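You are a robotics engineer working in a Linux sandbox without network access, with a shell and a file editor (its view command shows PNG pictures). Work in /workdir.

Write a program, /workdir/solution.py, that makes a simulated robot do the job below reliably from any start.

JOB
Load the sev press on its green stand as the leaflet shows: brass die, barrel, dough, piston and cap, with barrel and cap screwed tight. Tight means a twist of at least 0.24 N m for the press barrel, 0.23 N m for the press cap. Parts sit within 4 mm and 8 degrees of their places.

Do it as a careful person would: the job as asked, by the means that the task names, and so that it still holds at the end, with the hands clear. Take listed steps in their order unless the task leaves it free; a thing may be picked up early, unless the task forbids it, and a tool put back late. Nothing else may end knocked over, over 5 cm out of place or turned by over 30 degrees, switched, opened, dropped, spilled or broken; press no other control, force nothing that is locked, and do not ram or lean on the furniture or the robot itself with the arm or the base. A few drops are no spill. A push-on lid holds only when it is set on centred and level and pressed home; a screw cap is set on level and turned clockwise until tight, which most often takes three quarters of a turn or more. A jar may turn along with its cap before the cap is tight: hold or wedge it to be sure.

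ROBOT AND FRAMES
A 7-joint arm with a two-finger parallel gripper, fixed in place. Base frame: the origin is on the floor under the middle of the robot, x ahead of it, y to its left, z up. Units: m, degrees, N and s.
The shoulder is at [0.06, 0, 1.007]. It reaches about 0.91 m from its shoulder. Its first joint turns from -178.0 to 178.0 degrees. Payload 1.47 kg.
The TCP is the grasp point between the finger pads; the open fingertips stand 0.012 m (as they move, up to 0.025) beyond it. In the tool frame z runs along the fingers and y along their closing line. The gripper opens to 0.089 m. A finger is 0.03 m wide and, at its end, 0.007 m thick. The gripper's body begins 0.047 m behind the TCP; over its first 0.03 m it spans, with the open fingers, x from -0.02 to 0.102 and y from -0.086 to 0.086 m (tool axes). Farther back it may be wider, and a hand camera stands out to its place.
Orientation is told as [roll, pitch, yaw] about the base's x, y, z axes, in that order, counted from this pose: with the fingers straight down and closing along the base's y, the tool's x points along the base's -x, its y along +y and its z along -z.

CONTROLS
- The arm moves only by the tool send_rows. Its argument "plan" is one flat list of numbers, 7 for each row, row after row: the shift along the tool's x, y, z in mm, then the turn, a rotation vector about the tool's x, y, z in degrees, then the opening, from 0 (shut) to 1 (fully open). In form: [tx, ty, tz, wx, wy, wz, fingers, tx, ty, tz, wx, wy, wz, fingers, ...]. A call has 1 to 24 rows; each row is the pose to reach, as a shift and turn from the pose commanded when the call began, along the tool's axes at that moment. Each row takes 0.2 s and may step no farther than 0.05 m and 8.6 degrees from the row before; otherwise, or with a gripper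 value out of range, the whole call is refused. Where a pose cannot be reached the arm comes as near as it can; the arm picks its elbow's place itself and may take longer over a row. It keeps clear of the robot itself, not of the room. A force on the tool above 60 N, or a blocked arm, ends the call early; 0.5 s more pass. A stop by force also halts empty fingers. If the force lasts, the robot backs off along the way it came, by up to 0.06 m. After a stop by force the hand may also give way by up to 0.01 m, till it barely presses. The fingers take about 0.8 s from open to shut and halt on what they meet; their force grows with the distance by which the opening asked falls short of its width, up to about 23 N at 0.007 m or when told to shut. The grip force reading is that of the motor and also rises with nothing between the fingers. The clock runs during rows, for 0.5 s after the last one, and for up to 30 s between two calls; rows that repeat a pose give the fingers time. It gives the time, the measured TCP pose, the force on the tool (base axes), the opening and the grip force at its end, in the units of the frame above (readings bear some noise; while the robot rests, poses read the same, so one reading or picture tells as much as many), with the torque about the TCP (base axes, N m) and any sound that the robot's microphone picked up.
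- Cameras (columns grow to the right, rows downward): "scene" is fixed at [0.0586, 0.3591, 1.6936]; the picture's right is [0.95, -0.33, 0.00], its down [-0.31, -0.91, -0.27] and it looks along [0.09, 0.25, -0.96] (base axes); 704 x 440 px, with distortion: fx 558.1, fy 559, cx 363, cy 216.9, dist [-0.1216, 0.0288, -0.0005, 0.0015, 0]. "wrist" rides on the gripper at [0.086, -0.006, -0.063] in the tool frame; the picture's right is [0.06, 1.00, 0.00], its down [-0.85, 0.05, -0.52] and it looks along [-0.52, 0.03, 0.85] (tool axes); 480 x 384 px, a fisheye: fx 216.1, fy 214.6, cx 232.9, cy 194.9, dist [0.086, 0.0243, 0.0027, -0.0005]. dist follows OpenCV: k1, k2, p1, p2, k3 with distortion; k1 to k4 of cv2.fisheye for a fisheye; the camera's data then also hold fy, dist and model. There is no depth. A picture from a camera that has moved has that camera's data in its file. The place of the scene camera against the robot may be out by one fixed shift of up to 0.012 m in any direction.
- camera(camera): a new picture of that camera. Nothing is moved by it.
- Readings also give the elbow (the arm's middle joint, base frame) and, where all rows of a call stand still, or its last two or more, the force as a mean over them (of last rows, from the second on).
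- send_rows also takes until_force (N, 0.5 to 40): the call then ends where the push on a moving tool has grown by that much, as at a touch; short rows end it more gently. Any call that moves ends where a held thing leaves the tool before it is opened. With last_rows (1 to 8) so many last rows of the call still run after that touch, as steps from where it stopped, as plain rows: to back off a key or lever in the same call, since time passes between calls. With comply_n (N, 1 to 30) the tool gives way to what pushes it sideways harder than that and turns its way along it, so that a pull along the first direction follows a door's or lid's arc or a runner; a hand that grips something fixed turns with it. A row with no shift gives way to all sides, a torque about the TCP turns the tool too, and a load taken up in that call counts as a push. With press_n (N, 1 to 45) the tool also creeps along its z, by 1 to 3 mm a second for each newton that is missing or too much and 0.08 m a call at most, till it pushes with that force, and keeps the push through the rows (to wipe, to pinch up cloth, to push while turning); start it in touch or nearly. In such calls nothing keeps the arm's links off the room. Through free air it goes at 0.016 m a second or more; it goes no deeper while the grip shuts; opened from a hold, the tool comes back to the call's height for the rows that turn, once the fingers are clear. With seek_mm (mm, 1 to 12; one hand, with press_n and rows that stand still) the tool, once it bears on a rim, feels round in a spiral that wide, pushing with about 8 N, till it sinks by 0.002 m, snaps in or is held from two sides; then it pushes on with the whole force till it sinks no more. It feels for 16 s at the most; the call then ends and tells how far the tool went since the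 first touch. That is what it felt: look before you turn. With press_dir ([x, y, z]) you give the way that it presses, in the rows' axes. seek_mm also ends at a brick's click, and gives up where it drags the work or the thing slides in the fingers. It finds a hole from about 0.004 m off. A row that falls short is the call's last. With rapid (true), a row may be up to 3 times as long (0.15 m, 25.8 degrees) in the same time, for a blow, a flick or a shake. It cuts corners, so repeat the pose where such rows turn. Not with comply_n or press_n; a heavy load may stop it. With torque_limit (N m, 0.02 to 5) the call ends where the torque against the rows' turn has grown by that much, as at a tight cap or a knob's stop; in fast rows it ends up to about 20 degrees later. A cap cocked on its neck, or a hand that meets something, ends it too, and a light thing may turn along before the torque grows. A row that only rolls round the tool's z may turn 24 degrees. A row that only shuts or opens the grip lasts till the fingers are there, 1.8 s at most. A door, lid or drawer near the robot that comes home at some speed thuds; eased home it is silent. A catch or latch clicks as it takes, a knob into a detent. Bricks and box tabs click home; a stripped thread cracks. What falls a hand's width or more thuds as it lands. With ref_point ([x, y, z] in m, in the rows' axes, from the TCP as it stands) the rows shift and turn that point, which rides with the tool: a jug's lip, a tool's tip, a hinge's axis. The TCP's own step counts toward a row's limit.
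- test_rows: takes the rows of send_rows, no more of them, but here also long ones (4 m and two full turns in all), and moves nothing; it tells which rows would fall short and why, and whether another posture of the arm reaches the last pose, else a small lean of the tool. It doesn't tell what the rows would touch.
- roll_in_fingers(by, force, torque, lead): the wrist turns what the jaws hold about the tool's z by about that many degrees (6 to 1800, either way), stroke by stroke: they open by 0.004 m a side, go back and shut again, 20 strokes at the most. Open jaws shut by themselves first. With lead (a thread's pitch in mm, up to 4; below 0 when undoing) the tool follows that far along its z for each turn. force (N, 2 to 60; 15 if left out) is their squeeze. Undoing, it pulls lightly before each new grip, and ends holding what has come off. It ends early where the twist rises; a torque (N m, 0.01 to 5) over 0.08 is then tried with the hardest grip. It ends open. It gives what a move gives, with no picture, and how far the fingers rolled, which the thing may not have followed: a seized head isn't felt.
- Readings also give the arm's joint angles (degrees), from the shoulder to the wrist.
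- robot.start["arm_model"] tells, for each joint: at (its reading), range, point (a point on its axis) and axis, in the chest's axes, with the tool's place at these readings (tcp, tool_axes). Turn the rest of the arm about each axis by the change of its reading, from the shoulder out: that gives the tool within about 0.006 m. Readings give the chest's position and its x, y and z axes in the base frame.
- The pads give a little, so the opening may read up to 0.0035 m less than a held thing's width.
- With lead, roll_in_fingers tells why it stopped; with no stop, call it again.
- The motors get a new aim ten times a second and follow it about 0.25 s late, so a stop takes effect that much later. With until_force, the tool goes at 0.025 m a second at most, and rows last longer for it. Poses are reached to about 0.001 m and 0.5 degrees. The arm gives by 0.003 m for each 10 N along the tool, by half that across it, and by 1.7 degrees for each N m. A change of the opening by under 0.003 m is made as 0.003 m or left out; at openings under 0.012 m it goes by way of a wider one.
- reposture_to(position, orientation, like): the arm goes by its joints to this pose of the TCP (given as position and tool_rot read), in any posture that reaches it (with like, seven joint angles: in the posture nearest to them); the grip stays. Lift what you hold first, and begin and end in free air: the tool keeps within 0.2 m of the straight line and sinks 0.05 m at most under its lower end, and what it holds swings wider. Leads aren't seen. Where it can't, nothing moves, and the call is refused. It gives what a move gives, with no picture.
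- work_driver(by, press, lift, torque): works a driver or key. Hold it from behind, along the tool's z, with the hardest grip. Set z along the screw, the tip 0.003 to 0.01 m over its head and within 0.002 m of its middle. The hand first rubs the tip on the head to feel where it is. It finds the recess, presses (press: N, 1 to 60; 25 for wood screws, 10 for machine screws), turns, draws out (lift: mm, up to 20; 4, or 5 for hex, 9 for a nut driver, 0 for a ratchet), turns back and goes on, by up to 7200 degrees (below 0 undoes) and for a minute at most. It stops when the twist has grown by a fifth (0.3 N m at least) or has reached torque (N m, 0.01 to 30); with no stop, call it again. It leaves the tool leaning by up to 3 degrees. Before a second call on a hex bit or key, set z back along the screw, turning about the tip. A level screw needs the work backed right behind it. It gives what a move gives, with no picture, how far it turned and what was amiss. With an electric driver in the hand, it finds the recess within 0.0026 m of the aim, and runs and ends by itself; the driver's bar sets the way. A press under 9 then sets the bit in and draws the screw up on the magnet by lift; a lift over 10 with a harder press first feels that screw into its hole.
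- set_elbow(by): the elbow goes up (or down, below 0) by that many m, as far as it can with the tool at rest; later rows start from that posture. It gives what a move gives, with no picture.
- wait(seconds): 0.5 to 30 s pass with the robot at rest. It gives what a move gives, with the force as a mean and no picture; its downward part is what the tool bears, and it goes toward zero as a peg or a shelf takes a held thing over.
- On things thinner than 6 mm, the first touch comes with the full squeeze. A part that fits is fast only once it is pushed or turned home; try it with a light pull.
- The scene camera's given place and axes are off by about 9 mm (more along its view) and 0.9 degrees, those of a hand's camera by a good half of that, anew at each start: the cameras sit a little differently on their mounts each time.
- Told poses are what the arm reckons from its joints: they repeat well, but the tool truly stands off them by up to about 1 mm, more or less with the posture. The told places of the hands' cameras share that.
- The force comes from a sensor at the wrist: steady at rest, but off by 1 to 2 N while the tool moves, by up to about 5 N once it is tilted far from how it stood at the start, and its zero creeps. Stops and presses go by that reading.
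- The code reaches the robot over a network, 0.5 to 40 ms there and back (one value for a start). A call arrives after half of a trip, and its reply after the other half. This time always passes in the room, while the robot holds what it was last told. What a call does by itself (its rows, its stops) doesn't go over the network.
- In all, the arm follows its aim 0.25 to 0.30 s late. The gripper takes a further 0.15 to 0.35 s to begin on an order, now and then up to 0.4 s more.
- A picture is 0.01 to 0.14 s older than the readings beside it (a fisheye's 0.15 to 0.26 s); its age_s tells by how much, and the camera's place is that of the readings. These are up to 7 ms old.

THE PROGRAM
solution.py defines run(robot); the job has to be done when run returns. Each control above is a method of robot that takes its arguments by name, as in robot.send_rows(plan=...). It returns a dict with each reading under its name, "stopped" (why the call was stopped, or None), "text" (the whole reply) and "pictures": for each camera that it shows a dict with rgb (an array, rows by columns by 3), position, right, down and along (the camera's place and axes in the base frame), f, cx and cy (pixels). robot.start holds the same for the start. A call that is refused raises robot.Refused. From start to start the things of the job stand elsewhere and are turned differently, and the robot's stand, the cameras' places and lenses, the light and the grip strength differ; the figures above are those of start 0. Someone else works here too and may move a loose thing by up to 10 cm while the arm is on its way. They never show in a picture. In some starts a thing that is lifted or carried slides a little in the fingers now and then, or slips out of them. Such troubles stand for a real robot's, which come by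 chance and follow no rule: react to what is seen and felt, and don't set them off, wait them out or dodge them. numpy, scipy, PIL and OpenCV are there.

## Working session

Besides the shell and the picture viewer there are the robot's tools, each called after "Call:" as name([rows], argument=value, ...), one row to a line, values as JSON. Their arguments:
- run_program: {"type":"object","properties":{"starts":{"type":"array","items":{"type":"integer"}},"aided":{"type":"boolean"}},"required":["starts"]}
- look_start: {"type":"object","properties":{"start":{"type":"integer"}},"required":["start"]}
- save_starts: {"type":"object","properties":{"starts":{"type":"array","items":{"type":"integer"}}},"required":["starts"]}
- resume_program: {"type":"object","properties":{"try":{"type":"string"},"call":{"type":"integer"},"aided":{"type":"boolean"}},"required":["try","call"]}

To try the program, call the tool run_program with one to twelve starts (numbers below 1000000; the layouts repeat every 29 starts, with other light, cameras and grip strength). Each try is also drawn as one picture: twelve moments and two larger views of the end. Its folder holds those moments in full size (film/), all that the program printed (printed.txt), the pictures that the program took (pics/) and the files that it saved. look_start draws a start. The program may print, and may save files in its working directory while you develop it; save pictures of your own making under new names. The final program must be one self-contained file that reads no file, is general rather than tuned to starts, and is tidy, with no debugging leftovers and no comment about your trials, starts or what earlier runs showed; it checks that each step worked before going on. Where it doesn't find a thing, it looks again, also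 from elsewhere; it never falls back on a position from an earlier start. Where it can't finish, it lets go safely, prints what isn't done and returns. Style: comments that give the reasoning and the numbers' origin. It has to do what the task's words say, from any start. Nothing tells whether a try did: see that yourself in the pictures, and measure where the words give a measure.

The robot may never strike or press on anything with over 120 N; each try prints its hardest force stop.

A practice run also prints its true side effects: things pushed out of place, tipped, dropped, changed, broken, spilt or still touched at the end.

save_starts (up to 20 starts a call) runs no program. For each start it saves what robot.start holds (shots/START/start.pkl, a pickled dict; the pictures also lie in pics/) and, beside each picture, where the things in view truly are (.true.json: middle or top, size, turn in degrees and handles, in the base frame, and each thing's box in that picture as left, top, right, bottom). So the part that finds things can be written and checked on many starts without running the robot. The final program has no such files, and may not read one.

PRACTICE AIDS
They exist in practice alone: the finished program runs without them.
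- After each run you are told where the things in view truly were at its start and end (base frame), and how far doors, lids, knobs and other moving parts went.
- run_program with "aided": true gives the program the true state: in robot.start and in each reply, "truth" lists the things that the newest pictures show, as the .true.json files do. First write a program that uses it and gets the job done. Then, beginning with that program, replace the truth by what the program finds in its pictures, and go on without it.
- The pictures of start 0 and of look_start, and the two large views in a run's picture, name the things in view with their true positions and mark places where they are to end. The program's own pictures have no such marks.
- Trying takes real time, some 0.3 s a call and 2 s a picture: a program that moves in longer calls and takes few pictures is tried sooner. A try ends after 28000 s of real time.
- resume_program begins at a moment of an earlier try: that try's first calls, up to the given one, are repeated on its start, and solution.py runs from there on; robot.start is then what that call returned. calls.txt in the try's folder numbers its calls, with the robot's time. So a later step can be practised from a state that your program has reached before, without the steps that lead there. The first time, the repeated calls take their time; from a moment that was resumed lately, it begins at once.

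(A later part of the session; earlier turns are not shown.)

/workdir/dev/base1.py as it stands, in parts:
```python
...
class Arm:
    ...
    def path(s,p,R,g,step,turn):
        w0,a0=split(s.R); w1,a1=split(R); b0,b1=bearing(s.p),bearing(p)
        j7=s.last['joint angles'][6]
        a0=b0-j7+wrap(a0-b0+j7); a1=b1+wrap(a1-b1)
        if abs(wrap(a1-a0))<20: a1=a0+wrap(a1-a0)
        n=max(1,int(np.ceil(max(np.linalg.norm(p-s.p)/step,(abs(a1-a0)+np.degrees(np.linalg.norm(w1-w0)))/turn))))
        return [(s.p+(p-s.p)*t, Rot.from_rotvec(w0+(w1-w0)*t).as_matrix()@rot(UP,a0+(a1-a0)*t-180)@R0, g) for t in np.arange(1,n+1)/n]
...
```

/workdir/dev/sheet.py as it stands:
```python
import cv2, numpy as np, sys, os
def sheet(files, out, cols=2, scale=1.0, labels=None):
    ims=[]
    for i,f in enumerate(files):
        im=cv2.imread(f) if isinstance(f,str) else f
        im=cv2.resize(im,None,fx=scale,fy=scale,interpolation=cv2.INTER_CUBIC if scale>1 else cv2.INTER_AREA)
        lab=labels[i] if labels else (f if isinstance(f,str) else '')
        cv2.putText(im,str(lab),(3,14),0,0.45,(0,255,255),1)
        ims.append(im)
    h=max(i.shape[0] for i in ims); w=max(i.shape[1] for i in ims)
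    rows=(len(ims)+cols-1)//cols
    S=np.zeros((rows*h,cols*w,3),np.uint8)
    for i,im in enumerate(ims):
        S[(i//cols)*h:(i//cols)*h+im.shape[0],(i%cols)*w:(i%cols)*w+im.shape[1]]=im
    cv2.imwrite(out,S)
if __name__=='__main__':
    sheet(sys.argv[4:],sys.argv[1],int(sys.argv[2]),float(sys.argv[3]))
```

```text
truly, at the end (base frame, m): brass sev die middle [0.571, 0.237, 0.762], turned -38.0 degrees; gram flour dough middle [0.386, 0.187, 0.777], turned 81.0 degrees; press piston middle [0.378, 0.056, 0.758], turned 108.0 degrees; press barrel middle [0.711, -0.005, 0.769], turned -11.0 degrees; press cap middle [0.492, 0.028, 0.764], turned 116.0 degrees; dough saucer middle [0.389, -0.078, 0.746], turned -10.0 degrees; steel gathiya die middle [0.483, 0.264, 0.762], turned -18.0 degrees; die rest middle [0.528, 0.249, 0.751], turned -108.0 degrees; peanut chikki bar middle [0.514, 0.347, 0.75], turned -107.0 degrees; leaflet middle [0.832, 0.008, 0.874], turned -101.0 degrees
truly, parts that move: teal mailer right lid wing turns from 90 (shut) to 0 (open) degrees: 0 at the start, 0 to 0 on the way, 0 at the end; teal mailer tuck flap turns from 90 (shut) to 0 (open) degrees: -0 at the start, -0 to -0 on the way, -0 at the end; teal mailer right back ear turns from 90 (shut) to 0 (open) degrees: 0 at the start, 0 to 0 on the way, 0 at the end; teal mailer lid turns from 90 (shut) to 0 (open) degrees: -0 at the start, -0 to -0 on the way, -0 at the end; teal mailer right inner wall turns from 90 (shut) to 0 (open) degrees: 0 at the start, 0 to 0 on the way, 0 at the end; teal mailer right wall top turns from 90 (shut) to 0 (open) degrees: 0 at the start, 0 to 0 on the way, 0 at the end
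{'stopped': None, 'text': 'would fall short: row 3 (row 3: joint 7 at its end (1 is at the shoulder); short by 0.017 m and 18.0 degrees; another posture of the arm reaches the last pose)', 'would fall short': 'row 3 (row 3: joint 7 at its end (1 is at the shoulder); short by 0.017 m and 18.0 degrees; another posture of the arm reaches the last pose)', 'truth': [{'name': 'brass sev die', 'centre': [0.571, 0.237, 0.762], 'size': [0.055, 0.055, 0.004], 'yaw': -38.0, 'tilt': 0, 'foot_top_z': [0.76, 0.764]}, {'name': 'gram flour dough', 'centre': [0.386, 0.187, 0.777], 'size': [0.046, 0.045, 0.071], 'yaw': 81.0, 'tilt': 0, 'foot_top_z': [0.741, 0.812]}, {'name': 'press piston', 'centre': [0.378, 0.056, 0.758], 'size': [0.048, 0.048, 0.033], 'yaw': 108.0, 'tilt': 0, 'foot_top_z': [0.741, 0.775]}, {'name': 'press barrel', 'centre': [0.711, -0.005, 0.769], 'size': [0.056, 0.056, 0.107], 'yaw': -11.0, 'tilt': 90, 'foot_top_z': [0.73, 0.807]}, {'name': 'press cap', 'centre': [0.492, 0.028, 0.764], 'size': [0.075, 0.064, 0.103], 'yaw': 116.0, 'tilt': 102, 'foot_top_z': [0.722, 0.807]}, {'name': 'dough saucer', 'centre': [0.389, -0.078, 0.746], 'size': [0.094, 0.09, 0.009], 'yaw': -10.0, 'tilt': 0, 'foot_top_z': [0.741, 0.75]}, {'name': 'steel gathiya die', 'centre': [0.483, 0.264, 0.762], 'size': [0.055, 0.055, 0.004], 'yaw': -18.0, 'tilt': 0, 'foot_top_z': [0.76, 0.764]}, {'name': 'die rest', 'centre': [0.528, 0.249, 0.751], 'size': [0.045, 0.174, 0.019], 'yaw': -108.0, 'tilt': 0, 'foot_top_z': [0.741, 0.76]}, {'name': 'peanut chikki bar', 'centre': [0.514, 0.347, 0.75], 'size': [0.041, 0.078, 0.018], 'yaw': -107.0, 'tilt': 0, 'foot_top_z': [0.741, 0.759]}, {'name': 'leaflet', 'centre': [0.832, 0.008, 0.874], 'size': [0.42, 0.193, 0.265], 'yaw': -101.0, 'tilt': 0, 'foot_top_z': [0.741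, 1.007]}], 'pictures': {}}

start 6: the program ran to its end; ended at 80 s after 45 calls; force stops 0; side effects: none; picture: runs/005_start6/film.png
truly, at the start (base frame, m): brass sev die middle [0.289, 0.705, 0.776], turned 65.0 degrees; gram flour dough middle [0.388, 0.615, 0.789], turned 165.0 degrees; press piston middle [0.411, 0.462, 0.768], turned -55.0 degrees; press barrel middle [0.598, 0.466, 0.779], turned 79.0 degrees; press cap middle [0.311, 0.52, 0.771], turned 159.0 degrees; dough saucer middle [0.445, 0.328, 0.757], turned 77.0 degrees
truly, at the end (base frame, m): brass sev die middle [0.289, 0.705, 0.776], turned 65.0 degrees; gram flour dough middle [0.388, 0.615, 0.789], turned 165.0 degrees; press piston middle [0.411, 0.462, 0.768], turned -55.0 degrees; press barrel middle [0.598, 0.466, 0.779], turned 79.0 degrees; press cap middle [0.311, 0.52, 0.771], turned 159.0 degrees; steel gathiya die middle [0.232, 0.636, 0.776], turned 52.0 degrees; die rest middle [0.259, 0.669, 0.763], turned -38.0 degrees; dough saucer middle [0.445, 0.328, 0.757], turned 77.0 degrees; peanut chikki bar middle [0.199, 0.78, 0.761], turned -63.0 degrees; leaflet middle [0.493, 0.76, 0.885], turned -57.0 degrees
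truly, parts that move: teal mailer right lid wing turns from 90 (shut) to 0 (open) degrees: 0 at the start, 0 to 0 on the way, 0 at the end; teal mailer tuck flap turns from 90 (shut) to 0 (open) degrees: -0 at the start, -0 to -0 on the way, -0 at the end; teal mailer right back ear turns from 90 (shut) to 0 (open) degrees: 0 at the start, 0 to 0 on the way, 0 at the end; teal mailer lid turns from 90 (shut) to 0 (open) degrees: -0 at the start, -0 to -0 on the way, -0 at the end; teal mailer right inner wall turns from 90 (shut) to 0 (open) degrees: 0 at the start, 0 to 0 on the way, 0 at the end; teal mailer back wall turns from 90 (shut) to 0 (open) degrees: -0 at the start, -0 to -0 on the way, -0 at the end
{'stopped': None, 'text': "would fall short: row 3 (row 3: the arm would meet the robot's body; short by 0.046 m and 46.0 degrees; another posture of the arm reaches the last pose)", 'would fall short': "row 3 (row 3: the arm would meet the robot's body; short by 0.046 m and 46.0 degrees; another posture of the arm reaches the last pose)", 'truth': [{'name': 'brass sev die', 'centre': [0.289, 0.705, 0.776], 'size': [0.051, 0.051, 0.004], 'yaw': 65.0, 'tilt': 0, 'foot_top_z': [0.774, 0.778]}, {'name': 'gram flour dough', 'centre': [0.388, 0.615, 0.789], 'size': [0.043, 0.042, 0.066], 'yaw': 165.0, 'tilt': 11, 'foot_top_z': [0.75, 0.827]}, {'name': 'press piston', 'centre': [0.411, 0.462, 0.768], 'size': [0.045, 0.045, 0.031], 'yaw': -55.0, 'tilt': 0, 'foot_top_z': [0.753, 0.784]}, {'name': 'press barrel', 'centre': [0.598, 0.466, 0.779], 'size': [0.052, 0.052, 0.1], 'yaw': 79.0, 'tilt': 90, 'foot_top_z': [0.753, 0.805]}, {'name': 'press cap', 'centre': [0.311, 0.52, 0.771], 'size': [0.07, 0.06, 0.096], 'yaw': 159.0, 'tilt': 106, 'foot_top_z': [0.729, 0.813]}, {'name':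 'steel gathiya die', 'centre': [0.232, 0.636, 0.776], 'size': [0.051, 0.051, 0.004], 'yaw': 52.0, 'tilt': 0, 'foot_top_z': [0.774, 0.778]}, {'name': 'die rest', 'centre': [0.259, 0.669, 0.763], 'size': [0.041, 0.16, 0.021], 'yaw': -38.0, 'tilt': 0, 'foot_top_z': [0.753, 0.774]}, {'name': 'dough saucer', 'centre': [0.445, 0.328, 0.757], 'size': [0.088, 0.084, 0.008], 'yaw': 77.0, 'tilt': 0, 'foot_top_z': [0.753, 0.761]}, {'name': 'peanut chikki bar', 'centre': [0.199, 0.78, 0.761], 'size': [0.044, 0.083, 0.017], 'yaw': -63.0, 'tilt': 0, 'foot_top_z': [0.753, 0.77]}, {'name': 'leaflet', 'centre': [0.493, 0.76, 0.885], 'size': [0.42, 0.193, 0.265], 'yaw': -57.0, 'tilt': 0, 'foot_top_z': [0.753, 1.018]}], 'pictures': {}}

start 11: the program ran to its end; ended at 80 s after 45 calls; force stops 0; side effects: none; picture: runs/005_start11/film.png
truly, at the start (base frame, m): brass sev die middle [0.244, 0.665, 0.762], turned 55.0 degrees; gram flour dough middle [0.457, 0.397, 0.775], turned -44.0 degrees; press piston middle [0.497, 0.473, 0.756], turned -89.0 degrees; press barrel middle [0.56, 0.511, 0.767], turned -34.0 degrees; press cap middle [0.309, 0.405, 0.759], turned -47.0 degrees; dough saucer middle [0.36, 0.298, 0.744], turned -12.0 degrees
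truly, at the end (base frame, m): brass sev die middle [0.244, 0.665, 0.762], turned 55.0 degrees; gram flour dough middle [0.457, 0.397, 0.775], turned -44.0 degrees; press piston middle [0.497, 0.473, 0.756], turned -89.0 degrees; press barrel middle [0.56, 0.511, 0.767], turned -34.0 degrees; press cap middle [0.309, 0.405, 0.759], turned -47.0 degrees; dough saucer middle [0.36, 0.298, 0.744], turned -12.0 degrees; steel gathiya die middle [0.172, 0.594, 0.762], turned 45.0 degrees; die rest middle [0.206, 0.628, 0.75], turned -45.0 degrees; peanut chikki bar middle [0.168, 0.753, 0.748], turned -35.0 degrees
truly, parts that move: teal mailer right front ear turns from 90 (shut) to 0 (open) degrees: -0 at the start, -0 to -0 on the way, -0 at the end; teal mailer right inner wall turns from 90 (shut) to 0 (open) degrees: 0 at the start, 0 to 0 on the way, 0 at the end; teal mailer right wall top turns from 90 (shut) to 0 (open) degrees: 0 at the start, 0 to 0 on the way, 0 at the end; teal mailer right outer wall turns from 90 (shut) to 0 (open) degrees: -0 at the start, -0 to -0 on the way, -0 at the end
{'stopped': None, 'text': "would fall short: row 3 (row 3: the arm would meet the robot's body; short by 0.036 m and 37.0 degrees; another posture of the arm reaches the last pose)", 'would fall short': "row 3 (row 3: the arm would meet the robot's body; short by 0.036 m and 37.0 degrees; another posture of the arm reaches the last pose)", 'truth': [{'name': 'brass sev die', 'centre': [0.244, 0.665, 0.762], 'size': [0.054, 0.054, 0.004], 'yaw': 55.0, 'tilt': 0, 'foot_top_z': [0.76, 0.764]}, {'name': 'gram flour dough', 'centre': [0.457, 0.397, 0.775], 'size': [0.046, 0.045, 0.07], 'yaw': -44.0, 'tilt': 0, 'foot_top_z': [0.74, 0.81]}, {'name': 'press piston', 'centre':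 [0.497, 0.473, 0.756], 'size': [0.047, 0.047, 0.033], 'yaw': -89.0, 'tilt': 0, 'foot_top_z': [0.74, 0.773]}, {'name': 'press barrel', 'centre': [0.56, 0.511, 0.767], 'size': [0.055, 0.055, 0.106], 'yaw': -34.0, 'tilt': 90, 'foot_top_z': [0.74, 0.795]}, {'name': 'press cap', 'centre': [0.309, 0.405, 0.759], 'size': [0.074, 0.063, 0.102], 'yaw': -47.0, 'tilt': 106, 'foot_top_z': [0.715, 0.804]}, {'name': 'dough saucer', 'centre': [0.36, 0.298, 0.744], 'size': [0.094, 0.089, 0.009], 'yaw': -12.0, 'tilt': 0, 'foot_top_z': [0.74, 0.748]}, {'name': 'steel gathiya die', 'centre': [0.172, 0.594, 0.762], 'size': [0.054, 0.054, 0.004], 'yaw': 45.0, 'tilt': 0, 'foot_top_z': [0.76, 0.764]}, {'name': 'die rest', 'centre': [0.206, 0.628, 0.75], 'size': [0.046, 0.179, 0.02], 'yaw': -45.0, 'tilt': 0, 'foot_top_z': [0.74, 0.76]}, {'name': 'peanut chikki bar', 'centre': [0.168, 0.753, 0.748], 'size': [0.039, 0.075, 0.016], 'yaw': -35.0, 'tilt': 0, 'foot_top_z': [0.74, 0.756]}], 'pictures': {}}

start 12: the program ran to its end; ended at 80 s after 45 calls; force stops 0; side effects: none; picture: runs/005_start12/film.png
truly, at the start (base frame, m): brass sev die middle [0.216, 0.681, 0.775], turned -140.0 degrees; gram flour dough middle [0.329, 0.523, 0.787], turned 6.0 degrees; press piston middle [0.037, 0.661, 0.77], turned 34.0 degrees; press barrel middle [0.192, 0.443, 0.78], turned 32.0 degrees; press cap middle [0.182, 0.54, 0.773], turned -68.0 degrees; steel gathiya die middle [0.156, 0.624, 0.775], turned 43.0 degrees; die rest middle [0.188, 0.654, 0.764], turned -47.0 degrees; dough saucer middle [0.346, 0.405, 0.758], turned 91.0 degrees
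truly, at the end (base frame, m): brass sev die middle [0.216, 0.681, 0.775], turned -140.0 degrees; gram flour dough middle [0.329, 0.523, 0.787], turned 6.0 degrees; press piston middle [0.037, 0.661, 0.77], turned 34.0 degrees; press barrel middle [0.192, 0.443, 0.78], turned 32.0 degrees; press cap middle [0.182, 0.54, 0.773], turned -68.0 degrees; steel gathiya die middle [0.156, 0.624, 0.775], turned 43.0 degrees; die rest middle [0.188, 0.654, 0.764], turned -47.0 degrees; dough saucer middle [0.346, 0.405, 0.758], turned 91.0 degrees; leaflet middle [0.453, 0.773, 0.887], turned -66.0 degrees; peanut chikki bar middle [-0.01, 0.856, 0.762], turned -73.0 degrees
truly, parts that move: teal mailer right lid wing turns from 90 (shut) to 0 (open) degrees: 0 at the start, 0 to 0 on the way, 0 at the end; teal mailer right inner wall turns from 90 (shut) to 0 (open) degrees: 0 at the start, 0 to 0 on the way, 0 at the end; teal mailer right back ear turns from 90 (shut) to 0 (open) degrees: 0 at the start, 0 to 0 on the way, 0 at the end; teal mailer right wall top turns from 90 (shut) to 0 (open) degrees: 0 at the start, 0 to 0 on the way, 0 at the end; teal mailer right outer wall turns from 90 (shut) to 0 (open) degrees: -0 at the start, -0 to -0 on the way, -0 at the end; teal mailer tuck flap turns from 90 (shut) to 0 (open) degrees: -0 at the start, -0 to -0 on the way, -0 at the end
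{'stopped': None, 'text': "would fall short: row 3 (row 3: the arm would meet the robot's body; short by 0.044 m and 44.0 degrees; another posture of the arm reaches the last pose)", 'would fall short': "row 3 (row 3: the arm would meet the robot's body; short by 0.044 m and 44.0 degrees; another posture of the arm reaches the last pose)", 'truth': [{'name': 'brass sev die', 'centre': [0.216, 0.681, 0.775], 'size': [0.051, 0.051, 0.004], 'yaw': -140.0, 'tilt': 0, 'foot_top_z': [0.773, 0.777]}, {'name': 'gram flour dough', 'centre': [0.329, 0.523, 0.787], 'size': [0.043, 0.042, 0.066], 'yaw': 6.0, 'tilt': 0, 'foot_top_z': [0.754, 0.82]}, {'name': 'press piston', 'centre': [0.037, 0.661, 0.77], 'size': [0.045, 0.045, 0.031], 'yaw': 34.0, 'tilt': 0, 'foot_top_z': [0.754, 0.785]}, {'name': 'press barrel', 'centre': [0.192, 0.443, 0.78], 'size': [0.052, 0.052, 0.1], 'yaw': 32.0, 'tilt': 90, 'foot_top_z': [0.754, 0.806]}, {'name': 'press cap', 'centre': [0.182, 0.54, 0.773], 'size': [0.07, 0.06, 0.096], 'yaw': -68.0, 'tilt': 106, 'foot_top_z': [0.73, 0.815]}, {'name': 'steel gathiya die', 'centre': [0.156, 0.624, 0.775], 'size': [0.051, 0.051, 0.004], 'yaw': 43.0, 'tilt': 0, 'foot_top_z': [0.773, 0.777]}, {'name': 'die rest', 'centre': [0.188, 0.654, 0.764], 'size': [0.042, 0.163, 0.019], 'yaw': -47.0, 'tilt': 0, 'foot_top_z': [0.754, 0.773]}, {'name': 'dough saucer', 'centre': [0.346, 0.405, 0.758], 'size': [0.088, 0.084, 0.008], 'yaw': 91.0, 'tilt': 0, 'foot_top_z': [0.754, 0.762]}, {'name': 'leaflet', 'centre': [0.453, 0.773, 0.887], 'size': [0.42, 0.193, 0.265], 'yaw': -66.0, 'tilt': 0, 'foot_top_z': [0.754, 1.019]}, {'name': 'peanut chikki bar', 'centre': [-0.01, 0.856, 0.762], 'size': [0.043, 0.082, 0.016], 'yaw': -73.0, 'tilt': 0, 'foot_top_z': [0.754, 0.77]}], 'pictures':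 {}}

start 13: the program ran to its end; ended at 80 s after 45 calls; force stops 0; side effects: none; picture: runs/005_start13/film.png
truly, at the start (base frame, m): brass sev die middle [0.371, 0.702, 0.768], turned -132.0 degrees; gram flour dough middle [0.372, 0.619, 0.776], turned -168.0 degrees; press piston middle [0.295, 0.336, 0.759], turned 125.0 degrees; press barrel middle [0.319, 0.522, 0.769], turned -92.0 degrees; press cap middle [0.516, 0.401, 0.762], turned 85.0 degrees; dough saucer middle [0.388, 0.34, 0.749], turned 96.0 degrees; steel gathiya die middle [0.295, 0.65, 0.768], turned 37.0 degrees; die rest middle [0.331, 0.678, 0.755], turned -53.0 degrees; peanut chikki bar middle [0.193, 0.693, 0.753], turned -37.0 degrees; leaflet middle [0.593, 0.681, 0.878], turned -50.0 degrees
truly, at the end (base frame, m): brass sev die middle [0.371, 0.702, 0.768], turned -132.0 degrees; gram flour dough middle [0.372, 0.619, 0.776], turned -168.0 degrees; press piston middle [0.295, 0.336, 0.759], turned 125.0 degrees; press barrel middle [0.319, 0.522, 0.769], turned -92.0 degrees; press cap middle [0.516, 0.401, 0.762], turned 85.0 degrees; dough saucer middle [0.388, 0.34, 0.749], turned 96.0 degrees; leaflet middle [0.593, 0.681, 0.878], turned -50.0 degrees; steel gathiya die middle [0.295, 0.65, 0.768], turned 37.0 degrees; die rest middle [0.331, 0.678, 0.755], turned -53.0 degrees
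truly, parts that move: teal mailer right outer wall turns from 90 (shut) to 0 (open) degrees: -0 at the start, -0 to -0 on the way, -0 at the end; teal mailer right inner wall turns from 90 (shut) to 0 (open) degrees: 0 at the start, 0 to 0 on the way, 0 at the end
{'stopped': None, 'text': 'would fall short: row 3 (row 3: joint 7 at its end (1 is at the shoulder); short by 0.025 m and 25.0 degrees; another posture of the arm reaches the last pose)', 'would fall short': 'row 3 (row 3: joint 7 at its end (1 is at the shoulder); short by 0.025 m and 25.0 degrees; another posture of the arm reaches the last pose)', 'truth': [{'name': 'brass sev die', 'centre': [0.371, 0.702, 0.768], 'size': [0.048, 0.048, 0.004], 'yaw': -132.0, 'tilt': 0, 'foot_top_z': [0.766, 0.77]}, {'name': 'gram flour dough', 'centre': [0.372, 0.619, 0.776], 'size': [0.04, 0.039, 0.062], 'yaw': -168.0, 'tilt': 0, 'foot_top_z': [0.745, 0.807]}, {'name': 'press piston', 'centre': [0.295, 0.336, 0.759], 'size': [0.042, 0.042, 0.029], 'yaw': 125.0, 'tilt': 0, 'foot_top_z': [0.745, 0.774]}, {'name': 'press barrel', 'centre': [0.319, 0.522, 0.769], 'size': [0.049, 0.049, 0.093], 'yaw': -92.0, 'tilt': 90, 'foot_top_z': [0.745, 0.794]}, {'name': 'press cap', 'centre': [0.516, 0.401, 0.762], 'size': [0.065, 0.056, 0.09], 'yaw': 85.0, 'tilt': 106, 'foot_top_z': [0.723, 0.802]}, {'name': 'dough saucer', 'centre': [0.388, 0.34, 0.749], 'size': [0.082, 0.078, 0.007], 'yaw': 96.0, 'tilt': 0, 'foot_top_z': [0.745, 0.752]}, {'name': 'leaflet', 'centre': [0.593, 0.681, 0.878], 'size': [0.42, 0.193, 0.265], 'yaw': -50.0, 'tilt': 0, 'foot_top_z': [0.745, 1.01]}, {'name': 'steel gathiya die', 'centre': [0.295, 0.65, 0.768], 'size': [0.048, 0.048, 0.004], 'yaw': 37.0, 'tilt': 0, 'foot_top_z': [0.766, 0.77]}, {'name': 'die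 rest', 'centre': [0.331, 0.678, 0.755], 'size': [0.044, 0.17, 0.021], 'yaw': -53.0, 'tilt': 0, 'foot_top_z': [0.745, 0.766]}], 'pictures': {}}

start 14: the program ran to its end; ended at 43 s after 26 calls; force stops 0; side effects: none; picture: runs/005_start14/film.png
truly, at the start (base frame, m): 
truly, at the end (base frame, m): 
{'stopped': None, 'text': 'would fall short: row 3 (row 3: joint 7 at its end (1 is at the shoulder); short by 0.148 m and 150.0 degrees; another posture of the arm reaches the last pose)', 'would fall short': 'row 3 (row 3: joint 7 at its end (1 is at the shoulder); short by 0.148 m and 150.0 degrees; another posture of the arm reaches the last pose)', 'truth': [], 'pictures': {}}

start 15: the program ran to its end; ended at 83 s after 46 calls; force stops 0; side effects: none; picture: runs/005_start15/film.png
truly, at the start (base frame, m): brass sev die middle [0.735, 0.252, 0.769], turned 176.0 degrees; gram flour dough middle [0.614, 0.061, 0.782], turned -156.0 degrees; press piston middle [0.648, -0.083, 0.762], turned -38.0 degrees; press barrel middle [0.742, -0.028, 0.772], turned -37.0 degrees; press cap middle [0.783, 0.142, 0.765], turned 168.0 degrees; dough saucer middle [0.5, -0.01, 0.75], turned -20.0 degrees; steel gathiya die middle [0.64, 0.259, 0.769], turned -5.0 degrees; die rest middle [0.687, 0.255, 0.756], turned -95.0 degrees
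truly, at the end (base frame, m): brass sev die middle [0.735, 0.252, 0.769], turned 176.0 degrees; gram flour dough middle [0.614, 0.061, 0.782], turned -156.0 degrees; press piston middle [0.648, -0.083, 0.762], turned -38.0 degrees; press barrel middle [0.742, -0.028, 0.772], turned -37.0 degrees; press cap middle [0.783, 0.142, 0.765], turned 168.0 degrees; die rest middle [0.687, 0.255, 0.756], turned -95.0 degrees; steel gathiya die middle [0.64, 0.259, 0.769], turned -5.0 degrees; leaflet middle [0.955, 0.112, 0.879], turned -97.0 degrees; dough saucer middle [0.5, -0.01, 0.75], turned -20.0 degrees; peanut chikki bar middle [0.608, 0.457, 0.754], turned -122.0 degrees
truly, parts that move: teal mailer right inner wall turns from 90 (shut) to 0 (open) degrees: 0 at the start, 0 to 0 on the way, 0 at the end; teal mailer right wall top turns from 90 (shut) to 0 (open) degrees: 0 at the start, 0 to 0 on the way, 0 at the end
{'stopped': None, 'text': 'would fall short: row 2, 3 (row 2: the arm is stretched; short by 0.131 m and 0.0 degrees; another posture of the arm reaches the last pose)', 'would fall short': 'row 2, 3 (row 2: the arm is stretched; short by 0.131 m and 0.0 degrees; another posture of the arm reaches the last pose)', 'truth': [{'name': 'brass sev die', 'centre': [0.735, 0.252, 0.769], 'size': [0.051, 0.051, 0.004], 'yaw': 176.0, 'tilt': 0, 'foot_top_z': [0.767, 0.771]}, {'name': 'gram flour dough', 'centre': [0.614, 0.061, 0.782], 'size': [0.043, 0.042, 0.067], 'yaw': -156.0, 'tilt': 11, 'foot_top_z': [0.745, 0.82]}, {'name': 'press piston', 'centre': [0.648, -0.083, 0.762], 'size': [0.045, 0.045, 0.031], 'yaw': -38.0, 'tilt': 0, 'foot_top_z': [0.746, 0.777]}, {'name': 'press barrel', 'centre': [0.742, -0.028, 0.772], 'size': [0.052, 0.052, 0.101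], 'yaw': -37.0, 'tilt': 90, 'foot_top_z': [0.746, 0.799]}, {'name': 'press cap', 'centre': [0.783, 0.142, 0.765], 'size': [0.071, 0.06, 0.097], 'yaw': 168.0, 'tilt': 106, 'foot_top_z': [0.722, 0.807]}, {'name': 'die rest', 'centre': [0.687, 0.255, 0.756], 'size': [0.045, 0.172, 0.02], 'yaw': -95.0, 'tilt': 0, 'foot_top_z': [0.746, 0.767]}, {'name': 'steel gathiya die', 'centre': [0.64, 0.259, 0.769], 'size': [0.051, 0.051, 0.004], 'yaw': -5.0, 'tilt': 0, 'foot_top_z': [0.767, 0.771]}, {'name': 'leaflet', 'centre': [0.955, 0.112, 0.879], 'size': [0.42, 0.193, 0.265], 'yaw': -97.0, 'tilt': 0, 'foot_top_z': [0.746, 1.011]}, {'name': 'dough saucer', 'centre': [0.5, -0.01, 0.75], 'size': [0.089, 0.084, 0.008], 'yaw': -20.0, 'tilt': 0, 'foot_top_z': [0.746, 0.754]}, {'name': 'peanut chikki bar', 'centre': [0.608, 0.457, 0.754], 'size': [0.045, 0.085, 0.016], 'yaw': -122.0, 'tilt': 0, 'foot_top_z': [0.746, 0.762]}], 'pictures': {}}

start 21: the program ran to its end; ended at 80 s after 45 calls; force stops 0; side effects: none; picture: runs/005_start21/film.png
truly, at the start (base frame, m): brass sev die middle [0.097, 0.607, 0.775], turned 42.0 degrees; gram flour dough middle [0.336, 0.366, 0.784], turned 66.0 degrees; press piston middle [0.285, 0.463, 0.767], turned -151.0 degrees; press barrel middle [0.419, 0.503, 0.777], turned 50.0 degrees; press cap middle [0.092, 0.484, 0.77], turned -58.0 degrees; dough saucer middle [0.208, 0.413, 0.756], turned 63.0 degrees
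truly, at the end (base frame, m): brass sev die middle [0.097, 0.607, 0.775], turned 42.0 degrees; gram flour dough middle [0.336, 0.366, 0.784], turned 66.0 degrees; press piston middle [0.285, 0.463, 0.767], turned -151.0 degrees; press barrel middle [0.419, 0.503, 0.777], turned 50.0 degrees; press cap middle [0.092, 0.484, 0.77], turned -58.0 degrees; steel gathiya die middle [0.027, 0.556, 0.775], turned 37.0 degrees; dough saucer middle [0.208, 0.413, 0.756], turned 63.0 degrees; die rest middle [0.063, 0.584, 0.763], turned -53.0 degrees; peanut chikki bar middle [-0.016, 0.771, 0.761], turned -91.0 degrees
truly, parts that move: teal mailer right inner wall turns from 90 (shut) to 0 (open) degrees: 0 at the start, 0 to 0 on the way, 0 at the end; teal mailer right wall top turns from 90 (shut) to 0 (open) degrees: 0 at the start, 0 to 0 on the way, 0 at the end; teal mailer right outer wall turns from 90 (shut) to 0 (open) degrees: -0 at the start, -0 to -0 on the way, -0 at the end; teal mailer right front ear turns from 90 (shut) to 0 (open) degrees: -0 at the start, -0 to -0 on the way, -0 at the end; teal mailer right back ear turns from 90 (shut) to 0 (open) degrees: 0 at the start, 0 to 0 on the way, 0 at the end
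{'stopped': None, 'text': "would fall short: row 3 (row 3: the arm would meet the robot's body; short by 0.055 m and 55.0 degrees; another posture of the arm reaches the last pose)", 'would fall short': "row 3 (row 3: the arm would meet the robot's body; short by 0.055 m and 55.0 degrees; another posture of the arm reaches the last pose)", 'truth': [{'name': 'brass sev die', 'centre': [0.097, 0.607, 0.775], 'size': [0.049, 0.049, 0.004], 'yaw': 42.0, 'tilt': 0, 'foot_top_z': [0.773, 0.777]}, {'name': 'gram flour dough', 'centre': [0.336, 0.366, 0.784], 'size': [0.041, 0.04, 0.063], 'yaw': 66.0, 'tilt': 0, 'foot_top_z': [0.752, 0.816]}, {'name': 'press piston', 'centre': [0.285, 0.463, 0.767], 'size': [0.043, 0.043, 0.03], 'yaw': -151.0, 'tilt': 0, 'foot_top_z': [0.752, 0.782]}, {'name': 'press barrel', 'centre': [0.419, 0.503, 0.777], 'size': [0.05, 0.05, 0.096], 'yaw': 50.0, 'tilt': 90, 'foot_top_z': [0.752, 0.802]}, {'name': 'press cap', 'centre': [0.092, 0.484, 0.77], 'size': [0.067, 0.057, 0.092], 'yaw': -58.0, 'tilt': 106, 'foot_top_z': [0.73, 0.81]}, {'name': 'steel gathiya die', 'centre': [0.027, 0.556, 0.775], 'size': [0.049, 0.049, 0.004], 'yaw': 37.0, 'tilt': 0, 'foot_top_z': [0.773, 0.777]}, {'name': 'dough saucer', 'centre': [0.208, 0.413, 0.756], 'size': [0.084, 0.08, 0.008], 'yaw': 63.0, 'tilt': 180, 'foot_top_z': [0.752, 0.76]}, {'name': 'die rest', 'centre': [0.063, 0.584, 0.763], 'size': [0.044, 0.17, 0.021], 'yaw': -53.0, 'tilt': 0, 'foot_top_z': [0.752, 0.773]}, {'name': 'peanut chikki bar', 'centre': [-0.016, 0.771, 0.761], 'size': [0.042, 0.08, 0.018], 'yaw': -91.0, 'tilt': 0, 'foot_top_z': [0.752, 0.77]}], 'pictures': {}}

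start 25: the program ran to its end; ended at 79 s after 45 calls; force stops 0; side effects: none; picture: runs/005_start25/film.png
truly, at the start (base frame, m): brass sev die middle [0.248, 0.645, 0.777], turned 44.0 degrees; gram flour dough middle [0.329, 0.212, 0.785], turned -137.0 degrees; press piston middle [0.434, 0.401, 0.768], turned 141.0 degrees; press barrel middle [0.281, 0.538, 0.778], turned 76.0 degrees; press cap middle [0.214, 0.419, 0.771], turned 141.0 degrees; steel gathiya die middle [0.193, 0.566, 0.777], turned 53.0 degrees; die rest middle [0.221, 0.603, 0.764], turned -37.0 degrees; peanut chikki bar middle [0.038, 0.703, 0.762], turned -27.0 degrees
truly, at the end (base frame, m): brass sev die middle [0.248, 0.645, 0.777], turned 44.0 degrees; gram flour dough middle [0.329, 0.212, 0.785], turned -137.0 degrees; press piston middle [0.434, 0.401, 0.768], turned 141.0 degrees; press barrel middle [0.281, 0.538, 0.778], turned 76.0 degrees; press cap middle [0.214, 0.419, 0.771], turned 141.0 degrees; steel gathiya die middle [0.193, 0.566, 0.777], turned 53.0 degrees; dough saucer middle [0.395, 0.319, 0.757], turned 41.0 degrees; die rest middle [0.221, 0.603, 0.764], turned -37.0 degrees; peanut chikki bar middle [0.038, 0.703, 0.762], turned -27.0 degrees; leaflet middle [0.479, 0.706, 0.886], turned -45.0 degrees; teal mailer right inner wall middle [-0.063, 0.709, 0.755], turned to 0.0 degrees (shut 90.0, open 0.0)
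truly, parts that move: teal mailer right inner wall turns from 90 (shut) to 0 (open) degrees: 0 at the start, 0 to 0 on the way, 0 at the end; teal mailer right lid wing turns from 90 (shut) to 0 (open) degrees: 0 at the start, 0 to 0 on the way, 0 at the end; teal mailer right back ear turns from 90 (shut) to 0 (open) degrees: 0 at the start, 0 to 0 on the way, 0 at the end; teal mailer right wall top turns from 90 (shut) to 0 (open) degrees: 0 at the start, 0 to 0 on the way, 0 at the end; teal mailer tuck flap turns from 90 (shut) to 0 (open) degrees: -0 at the start, -0 to -0 on the way, -0 at the end; teal mailer lid turns from 90 (shut) to 0 (open) degrees: -0 at the start, -0 to -0 on the way, -0 at the end; teal mailer back wall turns from 90 (shut) to 0 (open) degrees: -0 at the start, -0 to -0 on the way, -0 at the end; teal mailer right outer wall turns from 90 (shut) to 0 (open) degrees: -0 at the start, -0 to -0 on the way, -0 at the end
{'stopped': None, 'text': "would fall short: row 3 (row 3: the arm would meet the robot's body; short by 0.044 m and 43.0 degrees; another posture of the arm reaches the last pose)", 'would fall short': "row 3 (row 3: the arm would meet the robot's body; short by 0.044 m and 43.0 degrees; another posture of the arm reaches the last pose)", 'truth': [{'name': 'brass sev die', 'centre': [0.248, 0.645, 0.777], 'size': [0.048, 0.048, 0.004], 'yaw': 44.0, 'tilt': 0, 'foot_top_z': [0.775, 0.778]}, {'name': 'gram flour dough', 'centre': [0.329, 0.212, 0.785], 'size': [0.041, 0.04, 0.063], 'yaw': -137.0, 'tilt': 0, 'foot_top_z': [0.754, 0.816]}, {'name': 'press piston', 'centre': [0.434, 0.401, 0.768], 'size': [0.042, 0.042, 0.029], 'yaw': 141.0, 'tilt': 0, 'foot_top_z': [0.754, 0.783]}, {'name': 'press barrel', 'centre': [0.281, 0.538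, 0.778], 'size': [0.049, 0.049, 0.095], 'yaw': 76.0, 'tilt': 90, 'foot_top_z': [0.754, 0.803]}, {'name': 'press cap', 'centre': [0.214, 0.419, 0.771], 'size': [0.066, 0.057, 0.091], 'yaw': 141.0, 'tilt': 106, 'foot_top_z': [0.731, 0.811]}, {'name': 'steel gathiya die', 'centre': [0.193, 0.566, 0.777], 'size': [0.048, 0.048, 0.004], 'yaw': 53.0, 'tilt': 0, 'foot_top_z': [0.775, 0.778]}, {'name': 'dough saucer', 'centre': [0.395, 0.319, 0.757], 'size': [0.084, 0.08, 0.008], 'yaw': 41.0, 'tilt': 0, 'foot_top_z': [0.754, 0.761]}, {'name': 'die rest', 'centre': [0.221, 0.603, 0.764], 'size': [0.044, 0.171, 0.021], 'yaw': -37.0, 'tilt': 0, 'foot_top_z': [0.754, 0.775]}, {'name': 'peanut chikki bar', 'centre': [0.038, 0.703, 0.762], 'size': [0.043, 0.083, 0.017], 'yaw': -27.0, 'tilt': 0, 'foot_top_z': [0.754, 0.77]}, {'name': 'leaflet', 'centre': [0.479, 0.706, 0.886], 'size': [0.42, 0.193, 0.265], 'yaw': -45.0, 'tilt': 0, 'foot_top_z': [0.754, 1.019]}], 'pictures': {}}
```

```bash
cd /workdir; python3 -c "
import sys,pickle; sys.path.insert(0,'dev')
from sheet import *
V=pickle.load(open('runs/005_start11/views.pkl','rb'))
print([v['tag'] for v in V])
sheet([V[i]['rgb'][...,::-1].copy() for i in (1,3,4,6,8,10,12,14,16,18,19,20)],'pics/a.png',4,1.0)
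"
```

```text
['scene', 'over', 'over', 'over', 'ring', 'ring', 'ring', 'ring', 'ring', 'ring', 'lean', 'lean', 'brass sev die', 'brass sev die', 'press barrel', 'press barrel', 'gram flour dough', 'gram flour dough', 'press piston', 'press piston', 'press cap', 'press cap']
```

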